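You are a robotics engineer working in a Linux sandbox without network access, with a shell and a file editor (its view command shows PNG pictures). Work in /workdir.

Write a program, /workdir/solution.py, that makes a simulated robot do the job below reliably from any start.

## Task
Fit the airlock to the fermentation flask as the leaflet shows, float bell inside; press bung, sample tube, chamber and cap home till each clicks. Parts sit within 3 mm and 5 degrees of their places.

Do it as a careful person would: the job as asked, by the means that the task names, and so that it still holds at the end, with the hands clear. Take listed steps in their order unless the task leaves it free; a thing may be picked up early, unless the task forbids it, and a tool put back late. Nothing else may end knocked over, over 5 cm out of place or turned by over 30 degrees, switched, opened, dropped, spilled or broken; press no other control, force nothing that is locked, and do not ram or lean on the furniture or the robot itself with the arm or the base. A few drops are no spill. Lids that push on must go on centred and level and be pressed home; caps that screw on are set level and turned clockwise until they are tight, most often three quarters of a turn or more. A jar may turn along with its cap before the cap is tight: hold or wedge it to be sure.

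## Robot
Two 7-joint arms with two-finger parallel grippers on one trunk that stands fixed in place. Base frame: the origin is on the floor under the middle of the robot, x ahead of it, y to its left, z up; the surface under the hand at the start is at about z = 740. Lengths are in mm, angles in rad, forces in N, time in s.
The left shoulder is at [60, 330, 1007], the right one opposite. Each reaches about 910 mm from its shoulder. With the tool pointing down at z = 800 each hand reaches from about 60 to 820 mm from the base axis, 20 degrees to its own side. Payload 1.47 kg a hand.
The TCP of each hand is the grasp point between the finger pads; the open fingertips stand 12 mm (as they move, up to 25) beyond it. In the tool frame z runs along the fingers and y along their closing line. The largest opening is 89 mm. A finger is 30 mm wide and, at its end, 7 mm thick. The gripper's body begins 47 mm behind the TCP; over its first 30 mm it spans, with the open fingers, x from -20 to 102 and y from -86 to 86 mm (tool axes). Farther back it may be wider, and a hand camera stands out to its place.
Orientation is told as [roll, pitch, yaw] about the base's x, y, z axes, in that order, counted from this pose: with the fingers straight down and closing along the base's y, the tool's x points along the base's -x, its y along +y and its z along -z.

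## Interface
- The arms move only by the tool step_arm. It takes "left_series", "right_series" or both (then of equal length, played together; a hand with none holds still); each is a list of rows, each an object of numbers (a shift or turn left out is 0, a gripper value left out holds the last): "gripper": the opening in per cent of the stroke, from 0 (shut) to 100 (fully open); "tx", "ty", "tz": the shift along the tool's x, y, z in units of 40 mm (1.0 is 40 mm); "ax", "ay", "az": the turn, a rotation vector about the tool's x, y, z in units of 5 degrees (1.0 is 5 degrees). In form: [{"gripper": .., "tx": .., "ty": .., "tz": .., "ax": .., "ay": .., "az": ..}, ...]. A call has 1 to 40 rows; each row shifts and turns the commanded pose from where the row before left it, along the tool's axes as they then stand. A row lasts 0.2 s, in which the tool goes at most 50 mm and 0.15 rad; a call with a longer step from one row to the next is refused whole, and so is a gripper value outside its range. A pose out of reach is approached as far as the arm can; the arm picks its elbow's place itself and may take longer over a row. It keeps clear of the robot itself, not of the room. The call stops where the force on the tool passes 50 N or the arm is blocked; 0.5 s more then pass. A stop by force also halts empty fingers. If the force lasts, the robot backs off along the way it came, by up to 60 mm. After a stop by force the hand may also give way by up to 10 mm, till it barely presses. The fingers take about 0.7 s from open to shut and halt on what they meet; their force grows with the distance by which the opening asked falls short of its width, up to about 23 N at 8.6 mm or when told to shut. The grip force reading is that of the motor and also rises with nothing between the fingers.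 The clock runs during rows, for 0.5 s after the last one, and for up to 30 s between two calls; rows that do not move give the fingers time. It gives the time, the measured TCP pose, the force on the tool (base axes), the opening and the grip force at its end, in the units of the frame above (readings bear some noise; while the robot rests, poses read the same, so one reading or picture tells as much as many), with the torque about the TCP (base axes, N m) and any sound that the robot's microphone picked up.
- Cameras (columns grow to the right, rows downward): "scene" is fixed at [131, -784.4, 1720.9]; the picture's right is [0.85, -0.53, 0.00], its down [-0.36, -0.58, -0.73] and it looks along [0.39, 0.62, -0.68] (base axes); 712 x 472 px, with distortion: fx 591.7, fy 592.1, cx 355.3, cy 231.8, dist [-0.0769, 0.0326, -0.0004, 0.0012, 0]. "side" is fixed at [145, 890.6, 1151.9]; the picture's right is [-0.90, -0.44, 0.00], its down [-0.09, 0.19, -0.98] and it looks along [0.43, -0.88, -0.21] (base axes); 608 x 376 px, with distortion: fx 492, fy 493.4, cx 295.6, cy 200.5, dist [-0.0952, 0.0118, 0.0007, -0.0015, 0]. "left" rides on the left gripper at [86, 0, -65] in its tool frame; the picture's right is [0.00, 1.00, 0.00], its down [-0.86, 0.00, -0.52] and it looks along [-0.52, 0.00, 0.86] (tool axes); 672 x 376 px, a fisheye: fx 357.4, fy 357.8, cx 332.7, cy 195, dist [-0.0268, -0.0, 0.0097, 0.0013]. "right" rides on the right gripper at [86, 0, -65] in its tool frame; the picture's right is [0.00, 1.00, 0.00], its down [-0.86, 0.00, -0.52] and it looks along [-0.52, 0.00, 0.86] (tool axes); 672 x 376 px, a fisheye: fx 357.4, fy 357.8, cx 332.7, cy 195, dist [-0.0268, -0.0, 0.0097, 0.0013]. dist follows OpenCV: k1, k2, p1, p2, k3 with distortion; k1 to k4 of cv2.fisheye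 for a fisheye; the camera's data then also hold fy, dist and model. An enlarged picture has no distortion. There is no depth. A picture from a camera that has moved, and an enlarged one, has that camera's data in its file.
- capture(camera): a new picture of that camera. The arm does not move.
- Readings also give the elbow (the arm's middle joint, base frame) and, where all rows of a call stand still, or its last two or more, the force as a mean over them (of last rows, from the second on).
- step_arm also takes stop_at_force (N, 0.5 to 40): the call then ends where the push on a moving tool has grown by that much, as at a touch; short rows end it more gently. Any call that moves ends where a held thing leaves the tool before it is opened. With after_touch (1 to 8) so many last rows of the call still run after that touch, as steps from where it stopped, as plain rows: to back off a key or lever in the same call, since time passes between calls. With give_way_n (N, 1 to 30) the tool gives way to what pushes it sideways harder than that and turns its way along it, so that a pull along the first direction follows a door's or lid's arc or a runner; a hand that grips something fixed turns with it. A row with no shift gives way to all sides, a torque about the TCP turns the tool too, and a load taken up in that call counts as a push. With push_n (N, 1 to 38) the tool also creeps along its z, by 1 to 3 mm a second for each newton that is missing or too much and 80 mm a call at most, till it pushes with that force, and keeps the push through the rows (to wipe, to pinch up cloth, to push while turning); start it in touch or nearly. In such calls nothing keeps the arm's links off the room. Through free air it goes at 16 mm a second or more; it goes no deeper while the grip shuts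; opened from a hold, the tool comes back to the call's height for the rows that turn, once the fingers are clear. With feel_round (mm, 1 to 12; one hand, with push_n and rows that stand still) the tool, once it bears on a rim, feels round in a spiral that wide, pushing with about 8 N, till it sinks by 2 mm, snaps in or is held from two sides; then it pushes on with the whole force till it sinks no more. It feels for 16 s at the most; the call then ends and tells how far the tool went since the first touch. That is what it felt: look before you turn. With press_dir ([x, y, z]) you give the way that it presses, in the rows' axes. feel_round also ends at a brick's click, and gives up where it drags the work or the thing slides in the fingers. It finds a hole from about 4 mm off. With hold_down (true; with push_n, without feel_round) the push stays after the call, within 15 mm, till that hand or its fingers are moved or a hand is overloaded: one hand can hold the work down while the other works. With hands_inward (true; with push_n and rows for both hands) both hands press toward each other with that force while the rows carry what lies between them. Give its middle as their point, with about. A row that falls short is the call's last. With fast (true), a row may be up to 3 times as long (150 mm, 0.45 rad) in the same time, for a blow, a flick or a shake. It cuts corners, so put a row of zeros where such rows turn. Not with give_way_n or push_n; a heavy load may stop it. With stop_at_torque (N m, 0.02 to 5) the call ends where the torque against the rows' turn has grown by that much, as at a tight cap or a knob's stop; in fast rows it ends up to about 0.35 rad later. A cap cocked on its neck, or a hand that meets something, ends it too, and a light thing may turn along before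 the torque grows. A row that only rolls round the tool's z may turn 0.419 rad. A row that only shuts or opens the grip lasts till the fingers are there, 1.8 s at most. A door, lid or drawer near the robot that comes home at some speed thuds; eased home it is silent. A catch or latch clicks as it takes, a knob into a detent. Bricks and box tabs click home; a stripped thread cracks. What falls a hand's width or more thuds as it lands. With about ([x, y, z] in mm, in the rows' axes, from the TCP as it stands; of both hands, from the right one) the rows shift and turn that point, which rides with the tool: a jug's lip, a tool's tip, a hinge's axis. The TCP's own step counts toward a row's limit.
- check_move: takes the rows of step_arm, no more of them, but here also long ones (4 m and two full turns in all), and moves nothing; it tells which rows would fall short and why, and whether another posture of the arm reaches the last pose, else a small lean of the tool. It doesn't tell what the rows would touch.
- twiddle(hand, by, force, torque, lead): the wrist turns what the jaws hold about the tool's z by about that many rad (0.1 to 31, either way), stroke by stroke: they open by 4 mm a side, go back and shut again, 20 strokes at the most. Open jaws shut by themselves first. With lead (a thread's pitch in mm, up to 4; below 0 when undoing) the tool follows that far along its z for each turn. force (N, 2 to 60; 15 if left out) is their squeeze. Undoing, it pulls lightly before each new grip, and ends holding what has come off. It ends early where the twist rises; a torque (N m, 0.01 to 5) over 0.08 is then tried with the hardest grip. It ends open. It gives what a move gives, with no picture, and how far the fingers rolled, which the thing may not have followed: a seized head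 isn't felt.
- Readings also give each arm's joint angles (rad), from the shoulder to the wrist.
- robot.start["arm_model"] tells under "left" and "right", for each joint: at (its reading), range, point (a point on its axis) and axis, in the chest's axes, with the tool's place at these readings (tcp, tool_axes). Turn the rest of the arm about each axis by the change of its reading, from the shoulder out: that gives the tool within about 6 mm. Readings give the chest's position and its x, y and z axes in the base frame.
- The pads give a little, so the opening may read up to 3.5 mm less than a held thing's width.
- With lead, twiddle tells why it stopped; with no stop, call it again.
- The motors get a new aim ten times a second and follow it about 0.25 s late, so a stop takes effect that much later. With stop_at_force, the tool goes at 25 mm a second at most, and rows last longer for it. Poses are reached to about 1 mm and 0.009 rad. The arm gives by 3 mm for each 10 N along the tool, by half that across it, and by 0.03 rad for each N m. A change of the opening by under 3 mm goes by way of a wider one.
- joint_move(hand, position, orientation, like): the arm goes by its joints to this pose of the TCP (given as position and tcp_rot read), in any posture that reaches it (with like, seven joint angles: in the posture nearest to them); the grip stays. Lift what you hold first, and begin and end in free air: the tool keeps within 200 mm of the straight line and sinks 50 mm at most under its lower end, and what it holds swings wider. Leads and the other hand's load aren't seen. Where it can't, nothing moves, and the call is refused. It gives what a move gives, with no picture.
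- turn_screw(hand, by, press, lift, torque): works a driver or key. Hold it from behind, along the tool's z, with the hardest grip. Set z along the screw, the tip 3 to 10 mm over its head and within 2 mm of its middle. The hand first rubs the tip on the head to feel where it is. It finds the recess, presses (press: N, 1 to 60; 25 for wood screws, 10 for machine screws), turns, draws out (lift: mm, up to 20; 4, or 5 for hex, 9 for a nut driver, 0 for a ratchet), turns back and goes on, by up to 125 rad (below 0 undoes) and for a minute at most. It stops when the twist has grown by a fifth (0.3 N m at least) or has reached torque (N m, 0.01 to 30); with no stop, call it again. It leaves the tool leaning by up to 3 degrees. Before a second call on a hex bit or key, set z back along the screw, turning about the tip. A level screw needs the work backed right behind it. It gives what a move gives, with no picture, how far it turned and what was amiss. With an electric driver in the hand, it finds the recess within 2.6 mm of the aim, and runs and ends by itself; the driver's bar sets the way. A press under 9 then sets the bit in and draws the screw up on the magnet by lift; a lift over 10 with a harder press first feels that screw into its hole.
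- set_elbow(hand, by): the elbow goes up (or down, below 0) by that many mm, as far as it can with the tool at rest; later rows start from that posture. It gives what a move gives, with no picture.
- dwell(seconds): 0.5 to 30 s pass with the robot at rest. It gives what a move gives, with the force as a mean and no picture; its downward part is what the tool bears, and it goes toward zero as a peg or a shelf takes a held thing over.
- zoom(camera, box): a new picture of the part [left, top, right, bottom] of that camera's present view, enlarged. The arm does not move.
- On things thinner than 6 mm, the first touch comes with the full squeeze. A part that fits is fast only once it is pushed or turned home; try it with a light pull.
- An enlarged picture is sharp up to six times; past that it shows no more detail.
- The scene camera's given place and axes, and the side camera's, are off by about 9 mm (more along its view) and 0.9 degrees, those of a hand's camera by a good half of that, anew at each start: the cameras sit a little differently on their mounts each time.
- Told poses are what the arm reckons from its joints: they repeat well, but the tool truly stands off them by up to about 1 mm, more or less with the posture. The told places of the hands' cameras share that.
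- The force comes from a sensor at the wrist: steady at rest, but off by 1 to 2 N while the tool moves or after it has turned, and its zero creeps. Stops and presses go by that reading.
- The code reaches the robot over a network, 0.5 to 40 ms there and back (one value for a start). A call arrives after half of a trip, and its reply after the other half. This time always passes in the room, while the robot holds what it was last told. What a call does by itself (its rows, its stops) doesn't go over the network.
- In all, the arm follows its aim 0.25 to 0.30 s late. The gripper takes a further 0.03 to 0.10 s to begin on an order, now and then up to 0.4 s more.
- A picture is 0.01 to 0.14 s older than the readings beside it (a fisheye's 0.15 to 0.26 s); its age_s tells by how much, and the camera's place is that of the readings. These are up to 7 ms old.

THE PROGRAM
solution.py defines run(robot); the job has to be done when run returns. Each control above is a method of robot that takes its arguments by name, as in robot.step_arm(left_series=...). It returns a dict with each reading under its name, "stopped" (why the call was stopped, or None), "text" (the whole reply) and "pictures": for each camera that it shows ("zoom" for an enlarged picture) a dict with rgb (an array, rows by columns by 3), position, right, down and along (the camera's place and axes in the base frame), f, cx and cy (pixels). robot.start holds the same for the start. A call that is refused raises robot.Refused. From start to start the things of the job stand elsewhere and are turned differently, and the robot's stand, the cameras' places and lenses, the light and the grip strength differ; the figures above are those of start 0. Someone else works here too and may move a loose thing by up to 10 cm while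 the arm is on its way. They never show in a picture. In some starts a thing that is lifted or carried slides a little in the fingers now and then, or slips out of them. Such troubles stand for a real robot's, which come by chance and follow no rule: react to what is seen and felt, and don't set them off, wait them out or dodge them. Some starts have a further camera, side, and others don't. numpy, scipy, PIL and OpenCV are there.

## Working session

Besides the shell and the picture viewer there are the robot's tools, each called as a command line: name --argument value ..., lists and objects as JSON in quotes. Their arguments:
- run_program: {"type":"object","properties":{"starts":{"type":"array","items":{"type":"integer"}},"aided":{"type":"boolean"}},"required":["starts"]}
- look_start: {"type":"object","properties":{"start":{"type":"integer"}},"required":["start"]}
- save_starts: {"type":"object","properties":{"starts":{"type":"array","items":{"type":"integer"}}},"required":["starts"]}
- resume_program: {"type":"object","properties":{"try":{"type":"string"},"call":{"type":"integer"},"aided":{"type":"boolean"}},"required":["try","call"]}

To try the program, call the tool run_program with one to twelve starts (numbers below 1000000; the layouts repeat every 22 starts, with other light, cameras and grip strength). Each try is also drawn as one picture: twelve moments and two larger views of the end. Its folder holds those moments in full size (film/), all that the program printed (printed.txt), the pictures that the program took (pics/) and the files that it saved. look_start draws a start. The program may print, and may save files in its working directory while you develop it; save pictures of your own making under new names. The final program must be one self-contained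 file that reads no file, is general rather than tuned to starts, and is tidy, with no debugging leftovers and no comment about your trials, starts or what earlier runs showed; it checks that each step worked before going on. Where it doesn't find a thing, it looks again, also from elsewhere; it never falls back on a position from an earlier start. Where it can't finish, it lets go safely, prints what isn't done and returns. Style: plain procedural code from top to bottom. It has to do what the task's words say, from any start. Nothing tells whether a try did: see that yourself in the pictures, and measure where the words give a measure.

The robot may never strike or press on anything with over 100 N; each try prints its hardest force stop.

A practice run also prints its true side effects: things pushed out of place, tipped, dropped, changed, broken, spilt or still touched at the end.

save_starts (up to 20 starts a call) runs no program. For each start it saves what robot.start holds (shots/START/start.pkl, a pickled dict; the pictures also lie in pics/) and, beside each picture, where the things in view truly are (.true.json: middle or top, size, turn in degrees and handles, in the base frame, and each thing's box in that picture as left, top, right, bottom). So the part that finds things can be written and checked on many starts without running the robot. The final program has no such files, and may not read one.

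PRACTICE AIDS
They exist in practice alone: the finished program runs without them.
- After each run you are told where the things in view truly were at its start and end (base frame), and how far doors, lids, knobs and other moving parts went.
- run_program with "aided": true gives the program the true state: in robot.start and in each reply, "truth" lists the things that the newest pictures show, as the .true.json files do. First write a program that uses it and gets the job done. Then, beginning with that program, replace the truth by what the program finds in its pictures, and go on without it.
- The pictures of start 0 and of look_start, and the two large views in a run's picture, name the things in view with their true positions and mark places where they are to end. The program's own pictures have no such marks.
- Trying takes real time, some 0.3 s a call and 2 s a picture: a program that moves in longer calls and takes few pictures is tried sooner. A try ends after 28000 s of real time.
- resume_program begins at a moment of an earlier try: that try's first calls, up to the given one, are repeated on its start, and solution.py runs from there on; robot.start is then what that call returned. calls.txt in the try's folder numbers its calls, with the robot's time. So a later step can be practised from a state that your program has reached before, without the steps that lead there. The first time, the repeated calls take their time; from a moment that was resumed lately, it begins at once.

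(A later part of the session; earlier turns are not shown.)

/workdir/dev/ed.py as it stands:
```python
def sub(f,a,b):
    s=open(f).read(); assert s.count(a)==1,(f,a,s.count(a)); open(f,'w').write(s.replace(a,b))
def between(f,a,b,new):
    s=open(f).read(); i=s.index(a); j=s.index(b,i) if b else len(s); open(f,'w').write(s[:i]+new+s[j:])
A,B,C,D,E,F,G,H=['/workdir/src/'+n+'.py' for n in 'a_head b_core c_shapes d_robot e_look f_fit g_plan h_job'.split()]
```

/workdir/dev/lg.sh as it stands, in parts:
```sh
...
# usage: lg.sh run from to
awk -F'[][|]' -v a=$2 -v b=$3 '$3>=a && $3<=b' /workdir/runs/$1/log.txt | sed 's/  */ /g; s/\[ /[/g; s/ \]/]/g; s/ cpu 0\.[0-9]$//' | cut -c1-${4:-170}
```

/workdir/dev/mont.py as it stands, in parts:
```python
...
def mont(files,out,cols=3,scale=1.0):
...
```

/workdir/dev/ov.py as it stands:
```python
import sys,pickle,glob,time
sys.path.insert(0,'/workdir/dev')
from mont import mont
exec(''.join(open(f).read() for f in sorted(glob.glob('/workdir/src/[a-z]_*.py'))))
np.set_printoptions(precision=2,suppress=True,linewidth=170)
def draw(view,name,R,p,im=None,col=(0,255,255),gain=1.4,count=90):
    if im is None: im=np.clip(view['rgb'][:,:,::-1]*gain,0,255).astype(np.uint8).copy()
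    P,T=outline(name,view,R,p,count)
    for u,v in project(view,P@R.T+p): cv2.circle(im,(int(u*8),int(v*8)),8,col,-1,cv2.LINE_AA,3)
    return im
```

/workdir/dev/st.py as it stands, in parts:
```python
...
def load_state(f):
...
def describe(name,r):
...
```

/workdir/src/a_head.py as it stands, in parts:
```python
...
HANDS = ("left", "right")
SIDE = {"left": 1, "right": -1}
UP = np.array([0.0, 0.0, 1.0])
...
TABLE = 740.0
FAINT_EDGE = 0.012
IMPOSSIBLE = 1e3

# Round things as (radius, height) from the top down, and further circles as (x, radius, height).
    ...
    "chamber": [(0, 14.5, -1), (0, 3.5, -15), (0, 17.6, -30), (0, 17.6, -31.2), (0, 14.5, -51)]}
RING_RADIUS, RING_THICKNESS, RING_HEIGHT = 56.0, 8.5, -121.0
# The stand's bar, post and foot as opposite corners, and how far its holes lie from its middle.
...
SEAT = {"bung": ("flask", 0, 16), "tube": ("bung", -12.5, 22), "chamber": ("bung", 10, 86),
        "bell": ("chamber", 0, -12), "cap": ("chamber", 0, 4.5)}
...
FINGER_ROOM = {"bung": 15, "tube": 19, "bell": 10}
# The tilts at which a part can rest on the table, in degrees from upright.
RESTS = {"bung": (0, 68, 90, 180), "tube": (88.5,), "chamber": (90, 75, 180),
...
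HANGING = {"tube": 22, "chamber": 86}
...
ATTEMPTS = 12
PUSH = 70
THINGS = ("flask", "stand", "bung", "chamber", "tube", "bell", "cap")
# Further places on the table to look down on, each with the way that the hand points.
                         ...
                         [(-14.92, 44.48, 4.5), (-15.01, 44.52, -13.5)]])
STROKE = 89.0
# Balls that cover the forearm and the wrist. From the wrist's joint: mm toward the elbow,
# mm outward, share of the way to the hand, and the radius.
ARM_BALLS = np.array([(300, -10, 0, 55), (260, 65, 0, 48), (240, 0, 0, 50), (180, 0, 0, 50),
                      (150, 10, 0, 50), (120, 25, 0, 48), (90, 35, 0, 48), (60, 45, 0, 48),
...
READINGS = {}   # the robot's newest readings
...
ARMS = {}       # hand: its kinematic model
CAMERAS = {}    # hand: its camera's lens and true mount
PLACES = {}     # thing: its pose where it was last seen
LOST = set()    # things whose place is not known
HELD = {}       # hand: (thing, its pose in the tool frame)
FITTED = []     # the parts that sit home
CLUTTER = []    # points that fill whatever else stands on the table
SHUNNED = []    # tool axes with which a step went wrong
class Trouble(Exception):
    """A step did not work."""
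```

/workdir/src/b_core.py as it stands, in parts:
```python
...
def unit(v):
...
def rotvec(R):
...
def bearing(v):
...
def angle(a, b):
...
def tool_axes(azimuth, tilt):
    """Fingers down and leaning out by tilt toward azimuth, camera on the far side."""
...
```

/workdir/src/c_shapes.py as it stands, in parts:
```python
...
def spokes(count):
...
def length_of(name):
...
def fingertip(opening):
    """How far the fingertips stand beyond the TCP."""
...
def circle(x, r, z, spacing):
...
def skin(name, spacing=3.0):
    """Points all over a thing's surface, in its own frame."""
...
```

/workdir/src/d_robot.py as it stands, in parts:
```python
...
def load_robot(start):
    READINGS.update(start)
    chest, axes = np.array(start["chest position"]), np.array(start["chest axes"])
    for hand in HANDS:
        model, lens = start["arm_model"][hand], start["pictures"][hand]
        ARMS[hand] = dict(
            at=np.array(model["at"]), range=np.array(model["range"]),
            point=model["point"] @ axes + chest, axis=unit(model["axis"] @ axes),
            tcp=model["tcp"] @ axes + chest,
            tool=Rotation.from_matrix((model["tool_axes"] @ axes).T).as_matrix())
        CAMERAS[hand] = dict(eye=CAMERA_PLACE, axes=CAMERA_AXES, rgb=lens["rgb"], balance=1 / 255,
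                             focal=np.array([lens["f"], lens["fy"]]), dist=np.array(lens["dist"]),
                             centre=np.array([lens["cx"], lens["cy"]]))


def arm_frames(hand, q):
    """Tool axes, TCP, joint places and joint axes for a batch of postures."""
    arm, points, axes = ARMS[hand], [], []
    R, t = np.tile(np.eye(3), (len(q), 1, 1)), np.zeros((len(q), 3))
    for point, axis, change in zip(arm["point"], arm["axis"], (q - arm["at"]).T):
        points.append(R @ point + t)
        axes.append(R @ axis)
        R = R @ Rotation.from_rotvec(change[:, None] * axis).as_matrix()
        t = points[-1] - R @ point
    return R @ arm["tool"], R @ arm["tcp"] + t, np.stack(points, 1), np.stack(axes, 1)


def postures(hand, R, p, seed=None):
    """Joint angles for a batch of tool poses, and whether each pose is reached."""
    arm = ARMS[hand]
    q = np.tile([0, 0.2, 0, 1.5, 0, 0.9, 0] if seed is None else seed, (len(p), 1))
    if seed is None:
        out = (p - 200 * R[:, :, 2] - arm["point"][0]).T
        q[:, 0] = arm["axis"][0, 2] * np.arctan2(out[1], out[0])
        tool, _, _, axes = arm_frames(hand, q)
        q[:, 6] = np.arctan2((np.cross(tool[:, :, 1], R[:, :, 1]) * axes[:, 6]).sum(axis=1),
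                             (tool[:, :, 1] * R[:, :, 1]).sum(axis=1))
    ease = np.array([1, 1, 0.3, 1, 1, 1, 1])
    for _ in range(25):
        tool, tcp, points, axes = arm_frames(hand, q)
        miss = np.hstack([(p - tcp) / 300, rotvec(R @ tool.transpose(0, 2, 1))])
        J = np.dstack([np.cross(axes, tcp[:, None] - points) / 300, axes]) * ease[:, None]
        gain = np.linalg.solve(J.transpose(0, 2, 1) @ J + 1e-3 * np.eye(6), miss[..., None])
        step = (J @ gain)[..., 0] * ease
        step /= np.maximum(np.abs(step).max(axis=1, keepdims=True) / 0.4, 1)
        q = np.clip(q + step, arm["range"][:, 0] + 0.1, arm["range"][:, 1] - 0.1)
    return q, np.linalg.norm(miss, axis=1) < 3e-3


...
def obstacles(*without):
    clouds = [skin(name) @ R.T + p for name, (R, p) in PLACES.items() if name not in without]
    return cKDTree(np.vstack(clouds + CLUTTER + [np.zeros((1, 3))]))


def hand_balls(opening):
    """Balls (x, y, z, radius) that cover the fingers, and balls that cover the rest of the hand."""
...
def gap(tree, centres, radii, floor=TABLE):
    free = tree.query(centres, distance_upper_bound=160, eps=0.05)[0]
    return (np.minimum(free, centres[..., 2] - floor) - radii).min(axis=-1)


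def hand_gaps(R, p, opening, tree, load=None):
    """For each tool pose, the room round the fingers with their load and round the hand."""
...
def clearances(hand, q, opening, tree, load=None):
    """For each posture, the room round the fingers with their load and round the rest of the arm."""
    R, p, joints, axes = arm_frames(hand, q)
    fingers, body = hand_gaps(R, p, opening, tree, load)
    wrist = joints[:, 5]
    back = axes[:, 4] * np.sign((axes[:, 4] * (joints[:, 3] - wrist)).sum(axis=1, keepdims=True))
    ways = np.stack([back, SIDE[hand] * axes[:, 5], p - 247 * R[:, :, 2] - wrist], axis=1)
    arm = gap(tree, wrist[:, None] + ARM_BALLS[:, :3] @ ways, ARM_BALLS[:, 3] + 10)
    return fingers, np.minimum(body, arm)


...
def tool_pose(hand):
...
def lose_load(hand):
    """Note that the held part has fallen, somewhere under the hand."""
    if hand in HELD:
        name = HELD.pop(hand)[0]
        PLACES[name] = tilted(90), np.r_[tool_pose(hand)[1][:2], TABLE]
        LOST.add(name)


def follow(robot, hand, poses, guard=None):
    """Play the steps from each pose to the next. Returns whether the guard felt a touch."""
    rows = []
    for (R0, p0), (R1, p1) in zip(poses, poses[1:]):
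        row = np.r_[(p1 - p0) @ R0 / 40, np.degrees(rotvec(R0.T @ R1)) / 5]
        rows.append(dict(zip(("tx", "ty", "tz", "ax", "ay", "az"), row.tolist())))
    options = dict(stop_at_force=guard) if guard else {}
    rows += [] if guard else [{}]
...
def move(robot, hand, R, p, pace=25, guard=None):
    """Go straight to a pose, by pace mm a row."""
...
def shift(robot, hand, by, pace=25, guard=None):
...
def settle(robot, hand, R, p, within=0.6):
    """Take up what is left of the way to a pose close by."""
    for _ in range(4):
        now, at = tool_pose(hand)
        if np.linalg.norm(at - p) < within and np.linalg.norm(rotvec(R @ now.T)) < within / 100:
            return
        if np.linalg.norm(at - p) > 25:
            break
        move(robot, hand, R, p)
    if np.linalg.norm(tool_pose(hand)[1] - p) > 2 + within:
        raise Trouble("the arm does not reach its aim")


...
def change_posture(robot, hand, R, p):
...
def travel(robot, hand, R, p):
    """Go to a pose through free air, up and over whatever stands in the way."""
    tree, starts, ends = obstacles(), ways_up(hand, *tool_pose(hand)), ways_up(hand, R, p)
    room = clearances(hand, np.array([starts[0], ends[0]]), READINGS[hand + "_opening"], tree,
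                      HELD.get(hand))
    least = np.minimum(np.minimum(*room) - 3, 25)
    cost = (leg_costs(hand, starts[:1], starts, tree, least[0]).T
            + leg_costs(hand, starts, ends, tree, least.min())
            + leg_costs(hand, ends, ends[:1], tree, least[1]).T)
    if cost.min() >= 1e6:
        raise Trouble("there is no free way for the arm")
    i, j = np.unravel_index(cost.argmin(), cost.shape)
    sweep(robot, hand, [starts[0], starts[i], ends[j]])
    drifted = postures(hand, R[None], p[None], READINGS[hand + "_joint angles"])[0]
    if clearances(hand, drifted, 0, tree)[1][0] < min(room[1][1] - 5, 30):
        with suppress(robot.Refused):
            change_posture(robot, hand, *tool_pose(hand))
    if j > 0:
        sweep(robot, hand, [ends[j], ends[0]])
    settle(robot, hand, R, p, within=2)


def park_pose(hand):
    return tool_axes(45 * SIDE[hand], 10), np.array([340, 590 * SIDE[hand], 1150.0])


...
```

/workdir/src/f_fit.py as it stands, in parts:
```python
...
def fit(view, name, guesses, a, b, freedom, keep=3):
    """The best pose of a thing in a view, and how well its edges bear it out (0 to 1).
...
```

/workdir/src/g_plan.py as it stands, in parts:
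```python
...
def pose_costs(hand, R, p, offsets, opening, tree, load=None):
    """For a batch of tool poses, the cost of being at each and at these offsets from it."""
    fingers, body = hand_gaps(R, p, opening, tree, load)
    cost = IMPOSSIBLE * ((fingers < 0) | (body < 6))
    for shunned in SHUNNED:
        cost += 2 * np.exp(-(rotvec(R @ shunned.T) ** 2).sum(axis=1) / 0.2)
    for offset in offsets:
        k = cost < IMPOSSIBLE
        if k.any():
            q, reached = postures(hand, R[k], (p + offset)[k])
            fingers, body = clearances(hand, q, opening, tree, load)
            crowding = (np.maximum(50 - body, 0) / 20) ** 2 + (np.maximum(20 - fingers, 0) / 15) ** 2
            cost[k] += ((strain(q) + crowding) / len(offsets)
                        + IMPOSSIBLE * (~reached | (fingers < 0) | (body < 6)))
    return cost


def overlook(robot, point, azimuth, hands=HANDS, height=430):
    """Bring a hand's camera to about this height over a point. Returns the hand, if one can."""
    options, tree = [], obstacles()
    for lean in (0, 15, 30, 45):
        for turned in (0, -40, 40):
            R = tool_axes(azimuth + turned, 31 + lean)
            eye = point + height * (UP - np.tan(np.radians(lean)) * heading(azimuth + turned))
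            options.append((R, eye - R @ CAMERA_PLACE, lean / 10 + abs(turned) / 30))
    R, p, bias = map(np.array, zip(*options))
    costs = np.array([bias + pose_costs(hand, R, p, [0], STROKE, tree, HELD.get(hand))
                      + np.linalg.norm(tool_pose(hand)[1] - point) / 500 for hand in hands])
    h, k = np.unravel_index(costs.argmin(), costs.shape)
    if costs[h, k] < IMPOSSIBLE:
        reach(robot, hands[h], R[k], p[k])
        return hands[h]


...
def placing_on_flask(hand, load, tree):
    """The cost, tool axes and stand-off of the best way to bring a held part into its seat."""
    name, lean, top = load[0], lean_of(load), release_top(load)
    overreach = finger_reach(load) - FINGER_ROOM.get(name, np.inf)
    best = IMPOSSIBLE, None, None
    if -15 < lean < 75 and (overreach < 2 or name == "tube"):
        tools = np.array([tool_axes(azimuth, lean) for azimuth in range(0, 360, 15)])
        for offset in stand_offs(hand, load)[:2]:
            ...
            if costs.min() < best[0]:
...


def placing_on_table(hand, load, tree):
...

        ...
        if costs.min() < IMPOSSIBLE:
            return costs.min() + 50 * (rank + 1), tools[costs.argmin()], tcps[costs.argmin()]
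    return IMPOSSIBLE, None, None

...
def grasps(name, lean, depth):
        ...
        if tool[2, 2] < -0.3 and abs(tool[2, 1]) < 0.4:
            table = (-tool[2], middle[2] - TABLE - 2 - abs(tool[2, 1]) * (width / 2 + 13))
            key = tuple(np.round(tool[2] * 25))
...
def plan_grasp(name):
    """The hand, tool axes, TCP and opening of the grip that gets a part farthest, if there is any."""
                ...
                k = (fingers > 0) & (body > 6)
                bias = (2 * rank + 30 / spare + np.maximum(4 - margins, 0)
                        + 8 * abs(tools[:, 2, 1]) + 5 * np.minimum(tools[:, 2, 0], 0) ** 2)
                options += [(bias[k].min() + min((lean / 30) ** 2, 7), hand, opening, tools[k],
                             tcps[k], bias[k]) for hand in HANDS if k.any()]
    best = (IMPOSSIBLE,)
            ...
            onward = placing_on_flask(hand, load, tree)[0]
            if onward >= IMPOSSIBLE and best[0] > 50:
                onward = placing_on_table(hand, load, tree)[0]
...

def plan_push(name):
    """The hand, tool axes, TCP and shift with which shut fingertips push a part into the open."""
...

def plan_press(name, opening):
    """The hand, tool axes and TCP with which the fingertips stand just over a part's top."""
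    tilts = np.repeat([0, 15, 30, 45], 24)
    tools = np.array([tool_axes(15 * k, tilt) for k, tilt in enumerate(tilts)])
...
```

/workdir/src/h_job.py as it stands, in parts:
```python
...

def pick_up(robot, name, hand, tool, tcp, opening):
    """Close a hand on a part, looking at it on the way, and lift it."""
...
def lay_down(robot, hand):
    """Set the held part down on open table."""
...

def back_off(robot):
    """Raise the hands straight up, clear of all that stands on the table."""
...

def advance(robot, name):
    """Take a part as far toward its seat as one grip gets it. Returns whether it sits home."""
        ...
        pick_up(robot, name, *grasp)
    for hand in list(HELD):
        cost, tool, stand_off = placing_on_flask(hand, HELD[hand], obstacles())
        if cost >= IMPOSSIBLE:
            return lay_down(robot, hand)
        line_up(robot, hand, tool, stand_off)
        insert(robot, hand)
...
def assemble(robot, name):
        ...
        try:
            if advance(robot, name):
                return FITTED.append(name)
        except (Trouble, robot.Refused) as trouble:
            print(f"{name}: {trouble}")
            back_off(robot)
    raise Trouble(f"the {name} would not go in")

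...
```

```bash
cd /workdir && cp -r src dev/src_v2 && cat > dev/e7.py <<'E'
exec(open('/workdir/dev/ed.py').read())
# ---- head
sub(A,'''RING_RADIUS, RING_THICKNESS''','''# The circles that tell a part's top from its open end, as (radius, height).
MARKS = {"bell": [(10.5, -2.7), (7.2, -33.3)], "cap": [(18, -13)]}
RING_RADIUS, RING_THICKNESS''')
sub(A,'''STROKE = 89.0
''','''STROKE = 89.0
LEAST_BEND = 0.75
PARKING = np.array([340.0, 590.0, 1150.0])
''')
# ---- robot
sub(D,'''        CAMERAS[hand] = dict(eye''','''        ARMS[hand]["range"][3, 0] = LEAST_BEND
        CAMERAS[hand] = dict(eye''')
sub(D,'''        R = R @ Rotation.from_rotvec(change[:, None] * axis).as_matrix()
''','''        R = R @ Rotation.from_rotvec(change[:, None] * axis).as_matrix()
''')
sub(D,'''        step = (J @ gain)[..., 0] * ease
''','''        step = (J @ gain)[..., 0] * ease
        if np.abs(step).max() < 1e-4:
            break
''')
sub(D,'''    return cKDTree(np.vstack(clouds + CLUTTER + [np.zeros((1, 3))]))''',
'''    return cKDTree(np.vstack(clouds + CLUTTER + [np.zeros((1, 3))]), 32, False, balanced_tree=False)''')
sub(D,'''    free = tree.query(centres, distance_upper_bound=160, eps=0.05)[0]''','''    free = tree.query(centres, distance_upper_bound=np.max(radii) + 90, eps=0.05)[0]''')
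sub(D,'''    return fingers, np.minimum(body, arm)
''','''    posts = np.array([ARMS["left"]["point"][0], ARMS["right"]["point"][0],
                      PARKING * [1, -SIDE[hand], 1]])
    apart = np.linalg.norm((np.stack([wrist, p])[:, :, None] - posts)[..., :2], axis=-1)
    return fingers, np.min([body, arm, apart.min(axis=(0, 2)) - 170], axis=0)
''')
sub(D,'''"""For each posture, the room round the fingers with their load and round the rest of the arm."""''',
'''"""For each posture, the room round the fingers with their load and round the rest of the arm.

    The arm also has to keep off both shoulders and the other hand's parking place.
    """''')
sub(D,'''    if np.linalg.norm(tool_pose(hand)[1] - p) > 2 + within:
''','''    if np.linalg.norm(tool_pose(hand)[1] - p) > 2 + within:
        SHUNNED.append(R)
''')
sub(D,'''    if cost.min() >= 1e6:
''','''    if cost.min() >= 1e6:
        SHUNNED.append(R)
''')
sub(D,'''        with suppress(robot.Refused):
            change_posture(robot, hand, *tool_pose(hand))
''','''        SHUNNED.append(R)
        raise Trouble("the elbow has swung too far")
''')
sub(D,'''np.array([340, 590 * SIDE[hand], 1150.0])''','''PARKING * [1, SIDE[hand], 1]''')
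sub(D,'''def park_pose(hand):''','''def back_off(robot, hand):
    """Raise a hand clear of all on the table, and bring its elbow back if that has swung far."""
    R, p = tool_pose(hand)
    clear = 1130 + (length_of(HELD[hand][0]) / 2 if hand in HELD else 0)
    places = p + np.arange(0, max(clear - p[2], 1), 10)[:, None] * UP
    q, reached = postures(hand, np.tile(R, (len(places), 1, 1)), places)
    k = max(np.cumprod(reached).sum() - 1, 0)
    if k > 0:
        move(robot, hand, R, places[k], 20)
    if places[k, 2] > clear - 40 and np.abs(q[k] - READINGS[hand + "_joint angles"]).max() > 0.8:
        with suppress(robot.Refused):
            change_posture(robot, hand, *tool_pose(hand))


def park_pose(hand):''')
between(H,'def back_off(robot):','def advance(','')
sub(H,'''        try:
            if advance(robot, name):''','''        try:
            for hand in HANDS:
                back_off(robot, hand)
            if advance(robot, name):''')
sub(H,'''            print(f"{name}: {trouble}")
            back_off(robot)
''','''            print(f"{name}: {trouble}")
''')
sub(H,'''    try:
        for hand in list(HELD):
            lay_down(robot, hand)
        for hand in HANDS:
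''','''    try:
        for hand in HANDS:
            back_off(robot, hand)
        for hand in list(HELD):
            lay_down(robot, hand)
        for hand in HANDS:
''')
# ---- planning
sub(G,'''    for shunned in SHUNNED:
        cost += 2 * np.exp(-(rotvec(R @ shunned.T) ** 2).sum(axis=1) / 0.2)
''','''    cost += 3 * sum(np.exp(-(rotvec(R @ bad.T) ** 2).sum(axis=1) / 0.6) for bad in SHUNNED) ** 4
''')
sub(G,'''middle[2] - TABLE - 2 - abs''','''middle[2] - TABLE - 1 - abs''')
sub(G,'''                options += [(bias[k].min() + min((lean / 30) ** 2, 7), hand, opening, tools[k],
                             tcps[k], bias[k]) for hand in HANDS if k.any()]''','''                onward = (lean / 30) ** 2 if LEANS[0] < lean < LEANS[1] else REGRIP
                options += [(bias[k].min() + onward, hand, opening, tools[k], tcps[k], bias[k])
                            for hand in HANDS if k.any()]''')
sub(G,'''30 / spare + np.maximum(4 - margins, 0)''','''30 / spare + 3 * np.maximum(4.5 - margins, 0)''')
sub(G,'''            if onward >= IMPOSSIBLE and best[0] > 50:''','''            if onward >= IMPOSSIBLE and best[0] > costs[k] + REGRIP:''')
sub(G,'''costs.min() + 50 * (rank + 1)''','''costs.min() + REGRIP * (rank + 1)''')
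sub(G,'''    if -15 < lean < 75 and''','''    if LEANS[0] < lean < LEANS[1] and''')
sub(A,'''IMPOSSIBLE = 1e3
''','''# Costs in planning: of having to set a part down and grip it anew, and of what cannot be done.
REGRIP, IMPOSSIBLE = 50.0, 1e3
''')
sub(A,'''# The tilts at which''','''# The range of angles between the fingers and a part's axis at which it can be put in its seat.
LEANS = (-15, 75)
# The tilts at which''')
E
python3 dev/e7.py && cat > dev/t.py <<'E'
exec(open('/workdir/dev/st.py').read())
import re
for d in sorted(glob.glob('runs/021_start*')):
    log=open(d+'/log.txt').read(); prev=None
    for f in sorted(glob.glob(d+'/state*')):
        load_state(f); lost=pickle.load(open(f,'rb'))[4]; held=pickle.load(open(f,'rb'))[5]
        for h in HANDS: ARMS[h]['range'][3,0]=LEAST_BEND
        if len(FITTED)==5 or held: continue
        name=list(SEAT)[len(FITTED)]
        n=int(f[-7:-4])
        m=[m for m in re.finditer(r"\|(\d+)\] plan_grasp \['(\w+)'\] -> (.*)",log) if int(m[1])>=n and m[2]==name]
        if not m: continue
        m=m[0]
        if lost:
            fits=[x for x in re.finditer(r"fit(\d+) "+name+r" ([\d.]+)",log[:m.start()])][-6:]
            fits=[x for x in fits if float(x[2])>.45]
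            R,p,_=pickle.load(open(d+f'/f{int(fits[-1][1]):03d}.pkl','rb'))[5]; PLACES[name]=R,p
        if prev is not None and np.allclose(prev,PLACES[name][1],atol=3): continue
        prev=PLACES[name][1]
        pickle.dump((0,ARMS,CAMERAS,PLACES,set(),{},FITTED,CLUTTER),open(f'/tmp/case_{d[-1]}_{n:03d}.pkl','wb'))
        t=time.time(); r=plan_grasp(name); t=time.time()-t
        print(d[-1],n,name,f'{angle(PLACES[name][0][:,2],UP):.0f}',PLACES[name][1][:2].round(),'|',m[3][:-0 or None].replace('open','o').replace('reach','r'),'|',describe(name,r).replace('open','o').replace('reach','r'),f'{t:.1f}s',flush=True)
E
python3 dev/t.py
```

```text
0 27 bung 0 [670. 135.] | left az -50 tilt 10 lean 10 r 15 o 70 cpu 2.5 | left az -50 tilt 10 lean 10 r 15 o 70 flask 1.5 table 50.0 0.7s
0 49 bung 0 [557.  85.] | right az 17 tilt 0 lean -0 r 15 o 70 cpu 4.0 | right az 17 tilt 0 lean -0 r 15 o 70 flask 1.4 table 50.0 0.9s
0 93 tube 0 [ 708. -169.] | right az -61 tilt 20 lean 20 r 19 o 30 cpu 2.9 | right az -51 tilt 20 lean 20 r 19 o 30 flask 1.9 table 100.0 1.0s
0 115 tube 89 [474. -14.] | right az 106 tilt 39 lean 50 r 33 o 30 cpu 4.0 | right az 106 tilt 29 lean 60 r 35 o 30 flask 7.4 table 50.6 0.7s
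0 160 chamber 0 [ 696. -235.] | right az 14 tilt 0 lean 0 r 40 o 53 cpu 3.0 | right az 14 tilt 0 lean 0 r 40 o 53 flask 0.8 table 200.7 0.6s
0 179 chamber 90 [ 630. -396.] | right az -33 tilt 30 lean 60 r 39 o 53 cpu 4.8 | right az -33 tilt 20 lean 70 r 38 o 53 flask 8.6 table 50.5 1.0s
0 261 bell 0 [641.  44.] | right az 53 tilt 0 lean -0 r 10 o 39 cpu 4.5 | right az 53 tilt 0 lean -0 r 10 o 39 flask 1.7 table 50.0 0.7s
0 282 bell 180 [589. -51.] | right az 97 tilt 30 lean 150 r 52 o 39 cpu 33.5 | right az 97 tilt 30 lean 150 r 51 o 39 flask 1000.0 table 101.7 6.3s
0 308 bell 89 [530.  16.] | left az -60 tilt 19 lean 70 r 27 o 39 cpu 34.5 | left az -60 tilt 19 lean 70 r 27 o 39 flask 1000.0 table 52.8 2.7s
0 332 bell 180 [ 615. -186.] |  cpu 0.6 | none 0.5s
1 28 bung 0 [527. 125.] | left az -17 tilt 0 lean 0 r 15 o 70 cpu 5.1 | left az -17 tilt 0 lean 0 r 15 o 70 flask 1.4 table 50.0 0.9s
1 47 bung 0 [603. 150.] | left az -156 tilt 10 lean -10 r 15 o 70 cpu 4.6 | left az -156 tilt 10 lean -10 r 15 o 70 flask 1.5 table 50.0 1.2s
1 89 tube 0 [602. -25.] | left az -48 tilt 20 lean 20 r 19 o 30 cpu 3.0 | left az -48 tilt 20 lean 20 r 19 o 30 flask 1.9 table 100.0 1.1s
1 112 tube 88 [708.  11.] | left az -33 tilt 2 lean 90 r 19 o 30 cpu 2.8 | left az -33 tilt 12 lean 100 r 23 o 30 flask 1000.0 table 50.7 0.4s
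1 136 tube 89 [499. 101.] | left az -15 tilt 29 lean 60 r 35 o 30 cpu 3.5 | left az -15 tilt 29 lean 60 r 35 o 30 flask 7.3 table 50.6 0.5s
1 182 chamber 0 [610. -94.] | left az -41 tilt 10 lean 10 r 42 o 53 cpu 3.4 | left az -41 tilt 10 lean 10 r 42 o 53 flask 1.0 table 200.0 1.2s
1 204 chamber 90 [ 446. -147.] | right az 163 tilt 40 lean 50 r 40 o 53 cpu 6.7 | right az 163 tilt 40 lean 50 r 40 o 53 flask 4.9 table 51.7 1.5s
1 250 bell 0 [774. 322.] | left az -11 tilt 10 lean 10 r 10 o 39 cpu 4.2 | left az -1 tilt 20 lean 20 r 10 o 39 flask 2.1 table 50.2 1.3s
1 275 bell 88 [392. 272.] | right az -30 tilt 28 lean 60 r 27 o 39 cpu 38.2 | right az -30 tilt 28 lean 60 r 28 o 39 flask 1000.0 table 51.3 1.9s
1 300 bell 180 [429. 121.] | right az 114 tilt 30 lean 150 r 52 o 39 cpu 47.5 | right az 114 tilt 30 lean 150 r 51 o 39 flask 1000.0 table 101.7 5.6s
1 326 bell 90 [414. 131.] | right az -45 tilt 60 lean -30 r 22 o 39 cpu 46.2 | right az -45 tilt 50 lean -40 r 24 o 39 flask 1000.0 table 50.8 2.0s
1 353 bell 180 [430. 119.] | right az -13 tilt 30 lean 150 r 52 o 39 cpu 47.1 | right az -13 tilt 30 lean 150 r 51 o 39 flask 1000.0 table 101.7 5.5s
1 379 bell 90 [415. 132.] | right az -45 tilt 60 lean -30 r 22 o 39 cpu 45.4 | right az -45 tilt 50 lean -40 r 24 o 39 flask 1000.0 table 50.7 2.0s
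1 403 bell 180 [430. 120.] | right az -11 tilt 30 lean 150 r 52 o 39 cpu 39.5 | right az -11 tilt 30 lean 150 r 51 o 39 flask 1000.0 table 101.7 5.8s
1 429 bell 90 [417. 132.] | right az -45 tilt 60 lean -30 r 22 o 39 cpu 39.4 | right az -45 tilt 50 lean -40 r 24 o 39 flask 1000.0 table 50.8 1.9s
1 454 bell 180 [431. 119.] | right az -12 tilt 30 lean 150 r 52 o 39 cpu 40.0 | right az -12 tilt 30 lean 150 r 51 o 39 flask 1000.0 table 101.7 5.5s
1 477 bell 90 [415. 131.] | right az -44 tilt 60 lean -30 r 22 o 39 cpu 42.1 | right az -44 tilt 50 lean -40 r 24 o 39 flask 1000.0 table 50.7 1.9s
1 500 bell 180 [430. 120.] | right az 113 tilt 30 lean 150 r 52 o 39 cpu 43.0 | right az 113 tilt 30 lean 150 r 51 o 39 flask 1000.0 table 101.7 5.7s
1 524 bell 90 [420. 135.] | right az -45 tilt 60 lean -30 r 22 o 39 cpu 38.9 | right az -45 tilt 50 lean -40 r 24 o 39 flask 1000.0 table 50.7 1.9s
2 27 bung 0 [699. -39.] | right az 31 tilt 10 lean 10 r 15 o 70 cpu 3.5 | right az 31 tilt 10 lean 10 r 15 o 70 flask 1.5 table 50.0 0.8s
2 43 bung 180 [678.  12.] | right az -41 tilt 60 lean -120 r 49 o 70 cpu 38.1 | right az -41 tilt 60 lean -120 r 47 o 70 flask 1000.0 table 150.2 4.7s
2 66 bung 180 [688.  25.] | right az -39 tilt 60 lean -120 r 49 o 70 cpu 36.0 | right az -39 tilt 60 lean -120 r 47 o 70 flask 1000.0 table 150.2 4.8s
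2 90 bung 89 [545.  14.] | left az -90 tilt 29 lean 60 r 15 o 70 cpu 5.5 | left az -90 tilt 19 lean 70 r 15 o 70 flask 8.7 table 51.8 1.0s
2 122 bung 0 [550.  31.] | right az 38 tilt 0 lean 0 r 15 o 70 cpu 4.8 | right az 38 tilt 0 lean 0 r 15 o 70 flask 1.4 table 50.0 1.0s
2 162 tube 0 [ 580. -202.] | right az -15 tilt 20 lean 20 r 19 o 30 cpu 2.8 | right az -15 tilt 20 lean 20 r 19 o 30 flask 1.9 table 100.1 0.8s
2 181 tube 88 [ 567. -143.] |  cpu 0.2 | none 0.1s
4 28 bung 0 [623. 142.] | left az -7 tilt 0 lean 0 r 15 o 70 cpu 2.9 | left az -7 tilt 0 lean 0 r 15 o 70 flask 1.4 table 50.0 1.0s
4 52 bung 0 [498. 103.] | left az -44 tilt 0 lean 0 r 15 o 70 cpu 3.1 | left az -44 tilt 0 lean 0 r 15 o 70 flask 1.4 table 50.0 0.9s
4 91 tube 0 [619. -52.] | left az -45 tilt 20 lean 20 r 19 o 30 cpu 2.8 | left az -45 tilt 20 lean 20 r 19 o 30 flask 1.9 table 100.0 1.2s
4 114 tube 89 [575. 161.] | left az 99 tilt 39 lean 50 r 33 o 30 cpu 3.0 | left az 99 tilt 29 lean 60 r 35 o 30 flask 7.5 table 50.7 0.5s
4 165 chamber 0 [ 626. -121.] | left az -38 tilt 20 lean 20 r 44 o 53 cpu 2.7 | left az -38 tilt 20 lean 20 r 44 o 53 flask 1.2 table 200.0 1.1s
4 185 chamber 88 [ 506. -423.] | right az 160 tilt 21 lean 70 r 40 o 53 cpu 5.9 | right az -20 tilt 2 lean -90 r 35 o 53 flask 1000.0 table 50.7 2.1s
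4 203 chamber 90 [ 509. -418.] | right az 164 tilt 31 lean 60 r 42 o 53 cpu 5.2 | right az -16 tilt 10 lean -100 r 39 o 53 flask 1000.0 table 50.7 1.8s
4 247 chamber 91 [467.  65.] | left az 45 tilt 41 lean 50 r 40 o 53 cpu 4.9 | left az 45 tilt 41 lean 50 r 39 o 53 flask 4.8 table 51.9 1.0s
4 319 bell 0 [475. 215.] | left az 11 tilt 0 lean -0 r 10 o 39 cpu 4.0 | left az 11 tilt 0 lean -0 r 10 o 39 flask 1.7 table 50.0 0.8s
4 330 bell 180 [395. 170.] | right az -35 tilt 60 lean -120 r 52 o 39 cpu 18.2 | right az 125 tilt 30 lean 150 r 51 o 39 flask 1000.0 table 102.0 6.2s
6 26 bung 0 [414. 215.] | left az 43 tilt 10 lean 10 r 15 o 70 cpu 1.9 | left az 43 tilt 10 lean 10 r 15 o 70 flask 1.5 table 50.1 0.9s
6 48 bung 180 [627. 286.] | right az 18 tilt 60 lean -120 r 49 o 70 cpu 11.9 | right az 18 tilt 60 lean -120 r 47 o 70 flask 1000.0 table 150.2 4.1s
6 75 bung 180 [500. 135.] | right az -35 tilt 60 lean -120 r 49 o 70 cpu 20.0 | right az -25 tilt 60 lean -120 r 47 o 70 flask 1000.0 table 150.2 6.0s
6 124 bung 67 [399. 249.] | left az -65 tilt 57 lean -10 r 15 o 70 cpu 1.8 | left az 115 tilt 37 lean 30 r 15 o 70 flask 2.6 table 50.3 1.0s
6 166 tube 0 [ 631. -214.] | right az -82 tilt 30 lean 30 r 19 o 30 cpu 2.5 | right az -82 tilt 30 lean 30 r 19 o 30 flask 2.5 table 100.1 1.2s
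6 189 tube 89 [ 561. -261.] | right az -64 tilt 51 lean 140 r 42 o 30 cpu 1.3 | right az 116 tilt 21 lean -110 r 28 o 30 flask 1000.0 table 50.6 0.3s
6 215 tube 90 [ 562. -268.] | right az 115 tilt 30 lean -120 r 33 o 30 cpu 0.7 | right az -65 tilt 50 lean 140 r 41 o 30 flask 1000.0 table 51.1 0.3s
6 253 tube 90 [ 564. -272.] | right az 117 tilt 30 lean -120 r 33 o 21 cpu 0.3 | right az -63 tilt 50 lean 140 r 42 o 21 flask 1000.0 table 51.1 0.2s
6 282 tube 89 [507. 158.] | left az -16 tilt 29 lean 60 r 35 o 30 cpu 2.1 | left az -16 tilt 19 lean 70 r 36 o 30 flask 9.6 table 50.6 0.4s
6 332 chamber 0 [ 607. -277.] | right az 13 tilt 20 lean 20 r 44 o 53 cpu 3.2 | right az 13 tilt 20 lean 20 r 44 o 53 flask 1.4 table 200.1 1.1s
6 357 chamber 88 [ 602. -209.] | left az 3 tilt 53 lean 140 r 51 o 53 cpu 5.2 | left az 3 tilt 53 lean 140 r 50 o 53 flask 1000.0 table 51.1 0.7s
6 418 chamber 90 [492. 334.] | left az -124 tilt 40 lean 50 r 40 o 53 cpu 3.4 | left az -124 tilt 40 lean 50 r 40 o 53 flask 4.7 table 51.8 0.8s
6 455 bell 0 [531.  24.] | left az 6 tilt 20 lean 20 r 10 o 39 cpu 8.1 | left az 6 tilt 20 lean 20 r 10 o 39 flask 2.1 table 50.2 2.1s
6 477 bell 88 [471. 346.] | left az 99 tilt 30 lean 60 r 29 o 39 cpu 22.6 | left az 99 tilt 30 lean 60 r 29 o 39 flask 1000.0 table 52.0 5.1s
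6 503 bell 180 [459.  88.] | right az 109 tilt 30 lean 150 r 52 o 39 cpu 30.4 | right az 109 tilt 30 lean 150 r 51 o 39 flask 1000.0 table 101.7 6.9s
6 526 bell 90 [466.  74.] | right az 120 tilt 50 lean -40 r 24 o 39 cpu 26.8 | right az 120 tilt 50 lean -40 r 24 o 39 flask 1000.0 table 50.7 1.5s
6 546 bell 90 [407. 114.] | left az -80 tilt 50 lean -40 r 24 o 39 cpu 26.1 | right az 100 tilt 30 lean 60 r 27 o 39 flask 1000.0 table 51.0 2.7s
6 576 bell 88 [446.  75.] | left az 50 tilt 48 lean -40 r 24 o 39 cpu 24.8 | left az 50 tilt 48 lean -40 r 24 o 39 flask 1000.0 table 50.7 1.7s
6 612 bell 180 [459.  89.] | right az 104 tilt 30 lean 150 r 52 o 39 cpu 26.5 | right az 104 tilt 30 lean 150 r 51 o 39 flask 1000.0 table 101.7 6.8s
7 27 bung 0 [720. 220.] | left az 12 tilt 20 lean 20 r 15 o 70 cpu 3.3 | left az 32 tilt 30 lean 30 r 15 o 70 flask 2.6 table 50.3 1.3s
7 50 bung 180 [629. 284.] | left az 81 tilt 60 lean -120 r 49 o 70 cpu 13.4 | left az 81 tilt 60 lean -120 r 48 o 70 flask 1000.0 table 150.2 3.6s
7 75 bung 89 [608. 196.] | left az 90 tilt 19 lean 70 r 15 o 70 cpu 6.1 | left az 90 tilt 19 lean 70 r 15 o 70 flask 9.0 table 51.9 0.6s
7 141 tube 0 [ 662. -187.] | right az -46 tilt 20 lean 20 r 19 o 30 cpu 2.0 | right az -46 tilt 20 lean 20 r 19 o 30 flask 1.9 table 100.0 1.0s
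7 163 tube 88 [ 619. -328.] | right az -17 tilt 12 lean 100 r 25 o 30 cpu 3.0 | right az -17 tilt 12 lean 100 r 23 o 30 flask 1000.0 table 50.7 0.3s
7 190 tube 89 [479. -79.] | right az 75 tilt 29 lean 60 r 35 o 30 cpu 3.5 | left az 75 tilt 19 lean 70 r 35 o 30 flask 9.6 table 50.7 0.5s
7 235 chamber 0 [ 670. -257.] | right az -1 tilt 20 lean 20 r 44 o 53 cpu 4.5 | right az -1 tilt 20 lean 20 r 44 o 53 flask 1.2 table 200.0 0.9s
7 256 chamber 90 [ 428. -267.] | left az 165 tilt 40 lean 50 r 40 o 53 cpu 8.0 | left az 165 tilt 40 lean 50 r 40 o 53 flask 5.0 table 51.9 1.5s
7 386 bell 0 [693.  33.] | right az -21 tilt 20 lean 20 r 10 o 39 cpu 4.7 | right az -21 tilt 20 lean 20 r 10 o 39 flask 2.1 table 50.2 2.1s
7 407 bell 86 [327. 225.] | right az -23 tilt 56 lean -30 r 21 o 39 cpu 30.2 | right az 157 tilt 26 lean 60 r 27 o 39 flask 1000.0 table 52.1 2.7s
```

```bash
cd /workdir && mkdir -p dev/cases && cp /tmp/case_*.pkl dev/cases/ && cat >> dev/st.py <<'E'
def top_view(marks=(),centre=None,size=230,scale=2):
    im=np.full((2*size*scale,2*size*scale,3),255,np.uint8)
    c=np.array(centre)
    def px(P): return np.int32(np.column_stack([-(P[:,1]-c[1]),-(P[:,0]-c[0])])*scale+size*scale)
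    for u in px(CLUTTER[0]): cv2.circle(im,u.tolist(),3,(200,200,200),-1)
    cols=dict(flask=(0,120,255),stand=(120,120,120),bung=(60,60,60),tube=(0,160,0),chamber=(255,120,0),bell=(0,200,200),cap=(0,0,220))
    for n,(R,p) in PLACES.items():
        for u in px(skin(n)@R.T+p): cv2.circle(im,u.tolist(),1,cols[n],-1)
    for P,r,col in marks:
        for u,rr in zip(px(P),np.broadcast_to(r,len(P))): cv2.circle(im,u.tolist(),int(rr*scale),col,1)
    return im
E
cat > dev/t.py <<'E'
exec(open('/workdir/dev/st.py').read())
ims=[]
for c,n in(('0_332','bell'),('2_181','tube')):
    load_state(f'dev/cases/case_{c}.pkl'); ims.append(top_view(centre=PLACES[n][1][:2]))
mont(ims,'dev/m.png',2,.7)
E
python3 dev/t.py
```

```text
(no output)
```

View /workdir/dev/m.png

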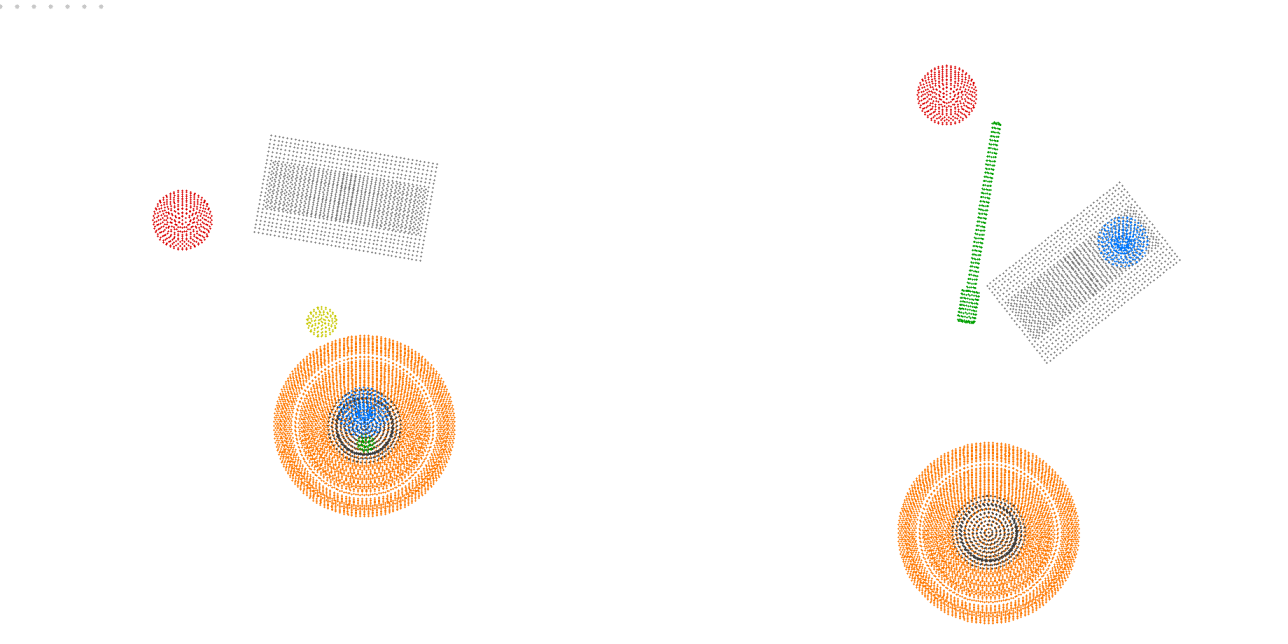

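```bash
cd /workdir && cat > dev/e8.py <<'E'
exec(open('/workdir/dev/ed.py').read())
between(G,'def plan_push(name):','def plan_press(','''def tip_poses(tilts, opening):
    """Tool axes all round at these tilts, each with the way from the TCP to the lowest fingertip edge."""
    tilts, azimuths = np.repeat(tilts, 24), np.tile(range(0, 360, 15), len(tilts))
    tools = np.array([tool_axes(*angles) for angles in zip(azimuths, tilts)])
    return tools, tools[:, :, 2] * fingertip(opening) - tools[:, :, 0] * 15 * np.sign(tilts)[:, None]


def plan_push(name):
    """The hand, tool axes, TCP and shift with which shut fingertips push a part into the open."""
    (R, p), options = PLACES[name], []
    everything, others, fixed = obstacles(), obstacles(name), obstacles(name, "bell", "cap")
    points, (tools, toes) = skin(name, 5) @ R.T + p, tip_poses((0, 20, 40, 60, -25), 0)
    for way in spokes(24):
        room = [fixed.query(points + d * way)[0].min() for d in (0, 10, 20, 35, 50, 70)]
        for count, stroke in ((4, 35), (6, 70)):
            if min(room[1:count]) < min(room[0], 10) - 1.5:
                break
            goal = p + stroke * way
            merit = (min(others.query(goal)[0], 70) / 7 + 2 * abs(way @ R[:, 2])
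                     - np.linalg.norm(goal[:2] - [560, 0]) / 50)
            for share in (0.5, 0.3, 0.1) if name in HANGING else (0.5,):
                spot = p - share * length_of(name) * R[:, 2]
                in_line = points[np.abs((points - spot) @ np.cross(way, UP)) < 12]
                for lead in (10, 20):
                    toe = spot + way * (((in_line - spot) @ way).min() - lead)
                    tcps, push = np.r_[toe[:2], TABLE + 2] - toes, (lead + stroke) * way
                    fingers, body = hand_gaps(tools, tcps, 0, everything)
                    options += [(merit + min(body[k], 30) / 10, tools[k], tcps[k], push)
                                for k in np.flatnonzero((fingers > 0) & (body > 6))]
    options.sort(key=lambda option: -option[0])
    for first in range(0, len(options), 300):
        merits, tools, tcps, pushes = map(np.array, zip(*options[first:first + 300]))
        way = [pushes, pushes / 2, 0, 60 * UP, pushes + 60 * UP]
        costs = np.array([pose_costs(hand, tools, tcps, way, 0, others) for hand in HANDS]) - merits
        h, k = np.unravel_index(costs.argmin(), costs.shape)
        if costs[h, k] < REGRIP:
            return HANDS[h], tools[k], tcps[k], pushes[k]
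    raise Trouble(f"no hand can get at the {name}")


''')
between(G,'''    tilts = np.repeat([0, 15, 30, 45], 24)''','''    h, k = np.unravel_index(costs.argmin(), costs.shape)
    if costs[h, k] >= IMPOSSIBLE:
        raise Trouble(f"no hand can press''','''    tools, toes = tip_poses((0, 15, 30, 45), opening)
    tcps, tilts = PLACES[name][1] + 6 * UP - toes, np.arccos(-tools[:, 2, 2])
    costs = np.array([pose_costs(hand, tools, tcps, [0, 50 * UP], opening, obstacles()) + 4 * tilts
                      for hand in HANDS])
''')
sub(A,'PUSH = 70\n','')
between(H,'''    LOST.add(name)
    if not move(robot, hand, tool, tcp, 5, guard=5):''','def pick_up','''    LOST.add(name)
    SHUNNED.append(tool)
    move(robot, hand, tool, tcp - 5 * UP, 4, guard=3)
    if tool_pose(hand)[1][2] < tcp[2] + 4:
        shift(robot, hand, 2 * UP)
        shift(robot, hand, push, 4, guard=5)
    shift(robot, hand, 60 * UP - 5 * unit(push), 12)


''')
E
python3 dev/e8.py; cat > dev/t.py <<'E'
exec(open('/workdir/dev/st.py').read())
ims=[]
for c,n in(('0_332','bell'),('2_181','tube')):
    load_state(f'dev/cases/case_{c}.pkl'); t=time.time(); h,R,p,push=plan_push(n); print(h,bearing(np.cross(UP,R[:,1])),angle(R[:,2],-UP),p,push,time.time()-t)
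    b=np.vstack(hand_balls(0))
    ims.append(top_view([(b[:,:3]@R.T+p,b[:,3],(255,0,255)),(b[:1,:3]@R.T+p+push,3,(0,0,0))],centre=PLACES[n][1][:2]))
mont(ims,'dev/m.png',2,.7)
E
python3 dev/t.py
```

```text
Traceback (most recent call last):
  File "/workdir/dev/t.py", line 4, in <module>
    load_state(f'dev/cases/case_{c}.pkl'); t=time.time(); h,R,p,push=plan_push(n); print(h,bearing(np.cross(UP,R[:,1])),angle(R[:,2],-UP),p,push,time.time()-t)
                                                                     ~~~~~~~~~^^^
  File "<string>", line 1255, in plan_push
Trouble: no hand can get at the bell
```

View /workdir/dev/m.png

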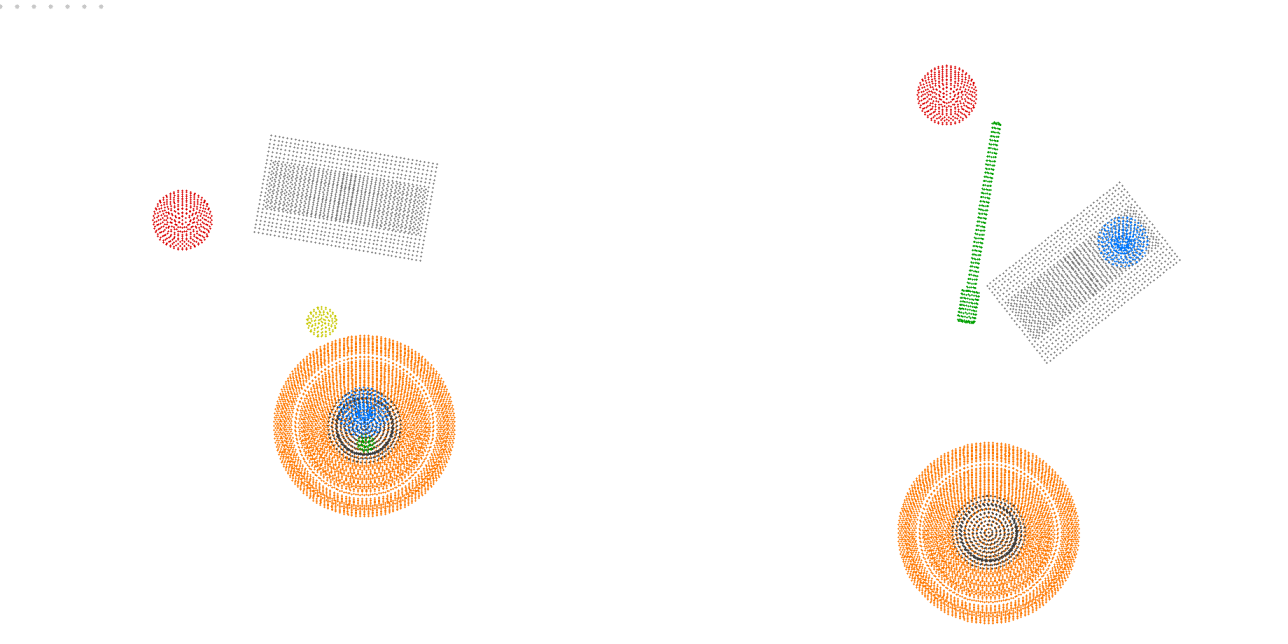

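```bash
cd /workdir && cat > dev/t.py <<'E'
exec(open('/workdir/dev/st.py').read())
load_state('dev/cases/case_0_332.pkl'); name='bell'
_pc=pose_costs
def pose_costs(hand,R,p,offs,op,tree,load=None):
    print(hand,len(R),[int((_pc(hand,R,p,[o],op,tree)<1000).sum()) for o in offs])
    if hand=='left':
        for r,pp,pu in list(zip(R,p,offs[0]))[:12]: print('  az',round(bearing(np.cross(UP,r[:,1]))),round(angle(r[:,2],-UP)),pp,pu,[x.round(1) for x in hand_gaps(r[None],(pp+pu)[None],0,tree)])
    return _pc(hand,R,p,offs,op,tree,load)
try: plan_push(name)
except Trouble as e: print(e)
E
python3 dev/t.py
```

```text
left 32 [0, 6, 17, 17, 6]
  az 120 60 [ 629.8  -227.14  767.45] [-23.29  86.93   0.  ] [array([2.6]), array([-30.4])]
  az 120 60 [ 621.89 -227.93  767.45] [ 0. 90.  0.] [array([2.6]), array([-35.2])]
  az 105 60 [ 626.41 -228.55  767.45] [-23.29  86.93   0.  ] [array([2.6]), array([-20.9])]
  az 105 60 [ 633.72 -225.39  767.45] [-45.    77.94   0.  ] [array([0.2]), array([-22.7])]
  az 120 60 [ 637.12 -223.98  767.45] [-45.    77.94   0.  ] [array([2.6]), array([-22.])]
  az 120 60 [ 621.89 -227.93  767.45] [ 0. 55.  0.] [array([2.6]), array([-19.2])]
  az 120 60 [ 629.8  -227.14  767.45] [-14.24  53.13   0.  ] [array([2.6]), array([-18.])]
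  az 105 60 [ 626.41 -228.55  767.45] [-14.24  53.13   0.  ] [array([0.6]), array([-13.6])]
  az -105 60 [ 603.27 -145.47  767.45] [ 27.5  -47.63   0.  ] [array([2.6]), array([-1.5])]
  az -90 60 [ 599.63 -144.99  767.45] [ 27.5  -47.63   0.  ] [array([2.6]), array([5.7])]
  az 105 60 [ 633.72 -225.39  767.45] [-27.5   47.63   0.  ] [array([-5.7]), array([-14.2])]
  az -105 60 [ 610.59 -142.31  767.45] [ 14.24 -53.13   0.  ] [array([2.6]), array([1.6])]
right 32 [0, 3, 24, 15, 6]
no hand can get at the bell
```

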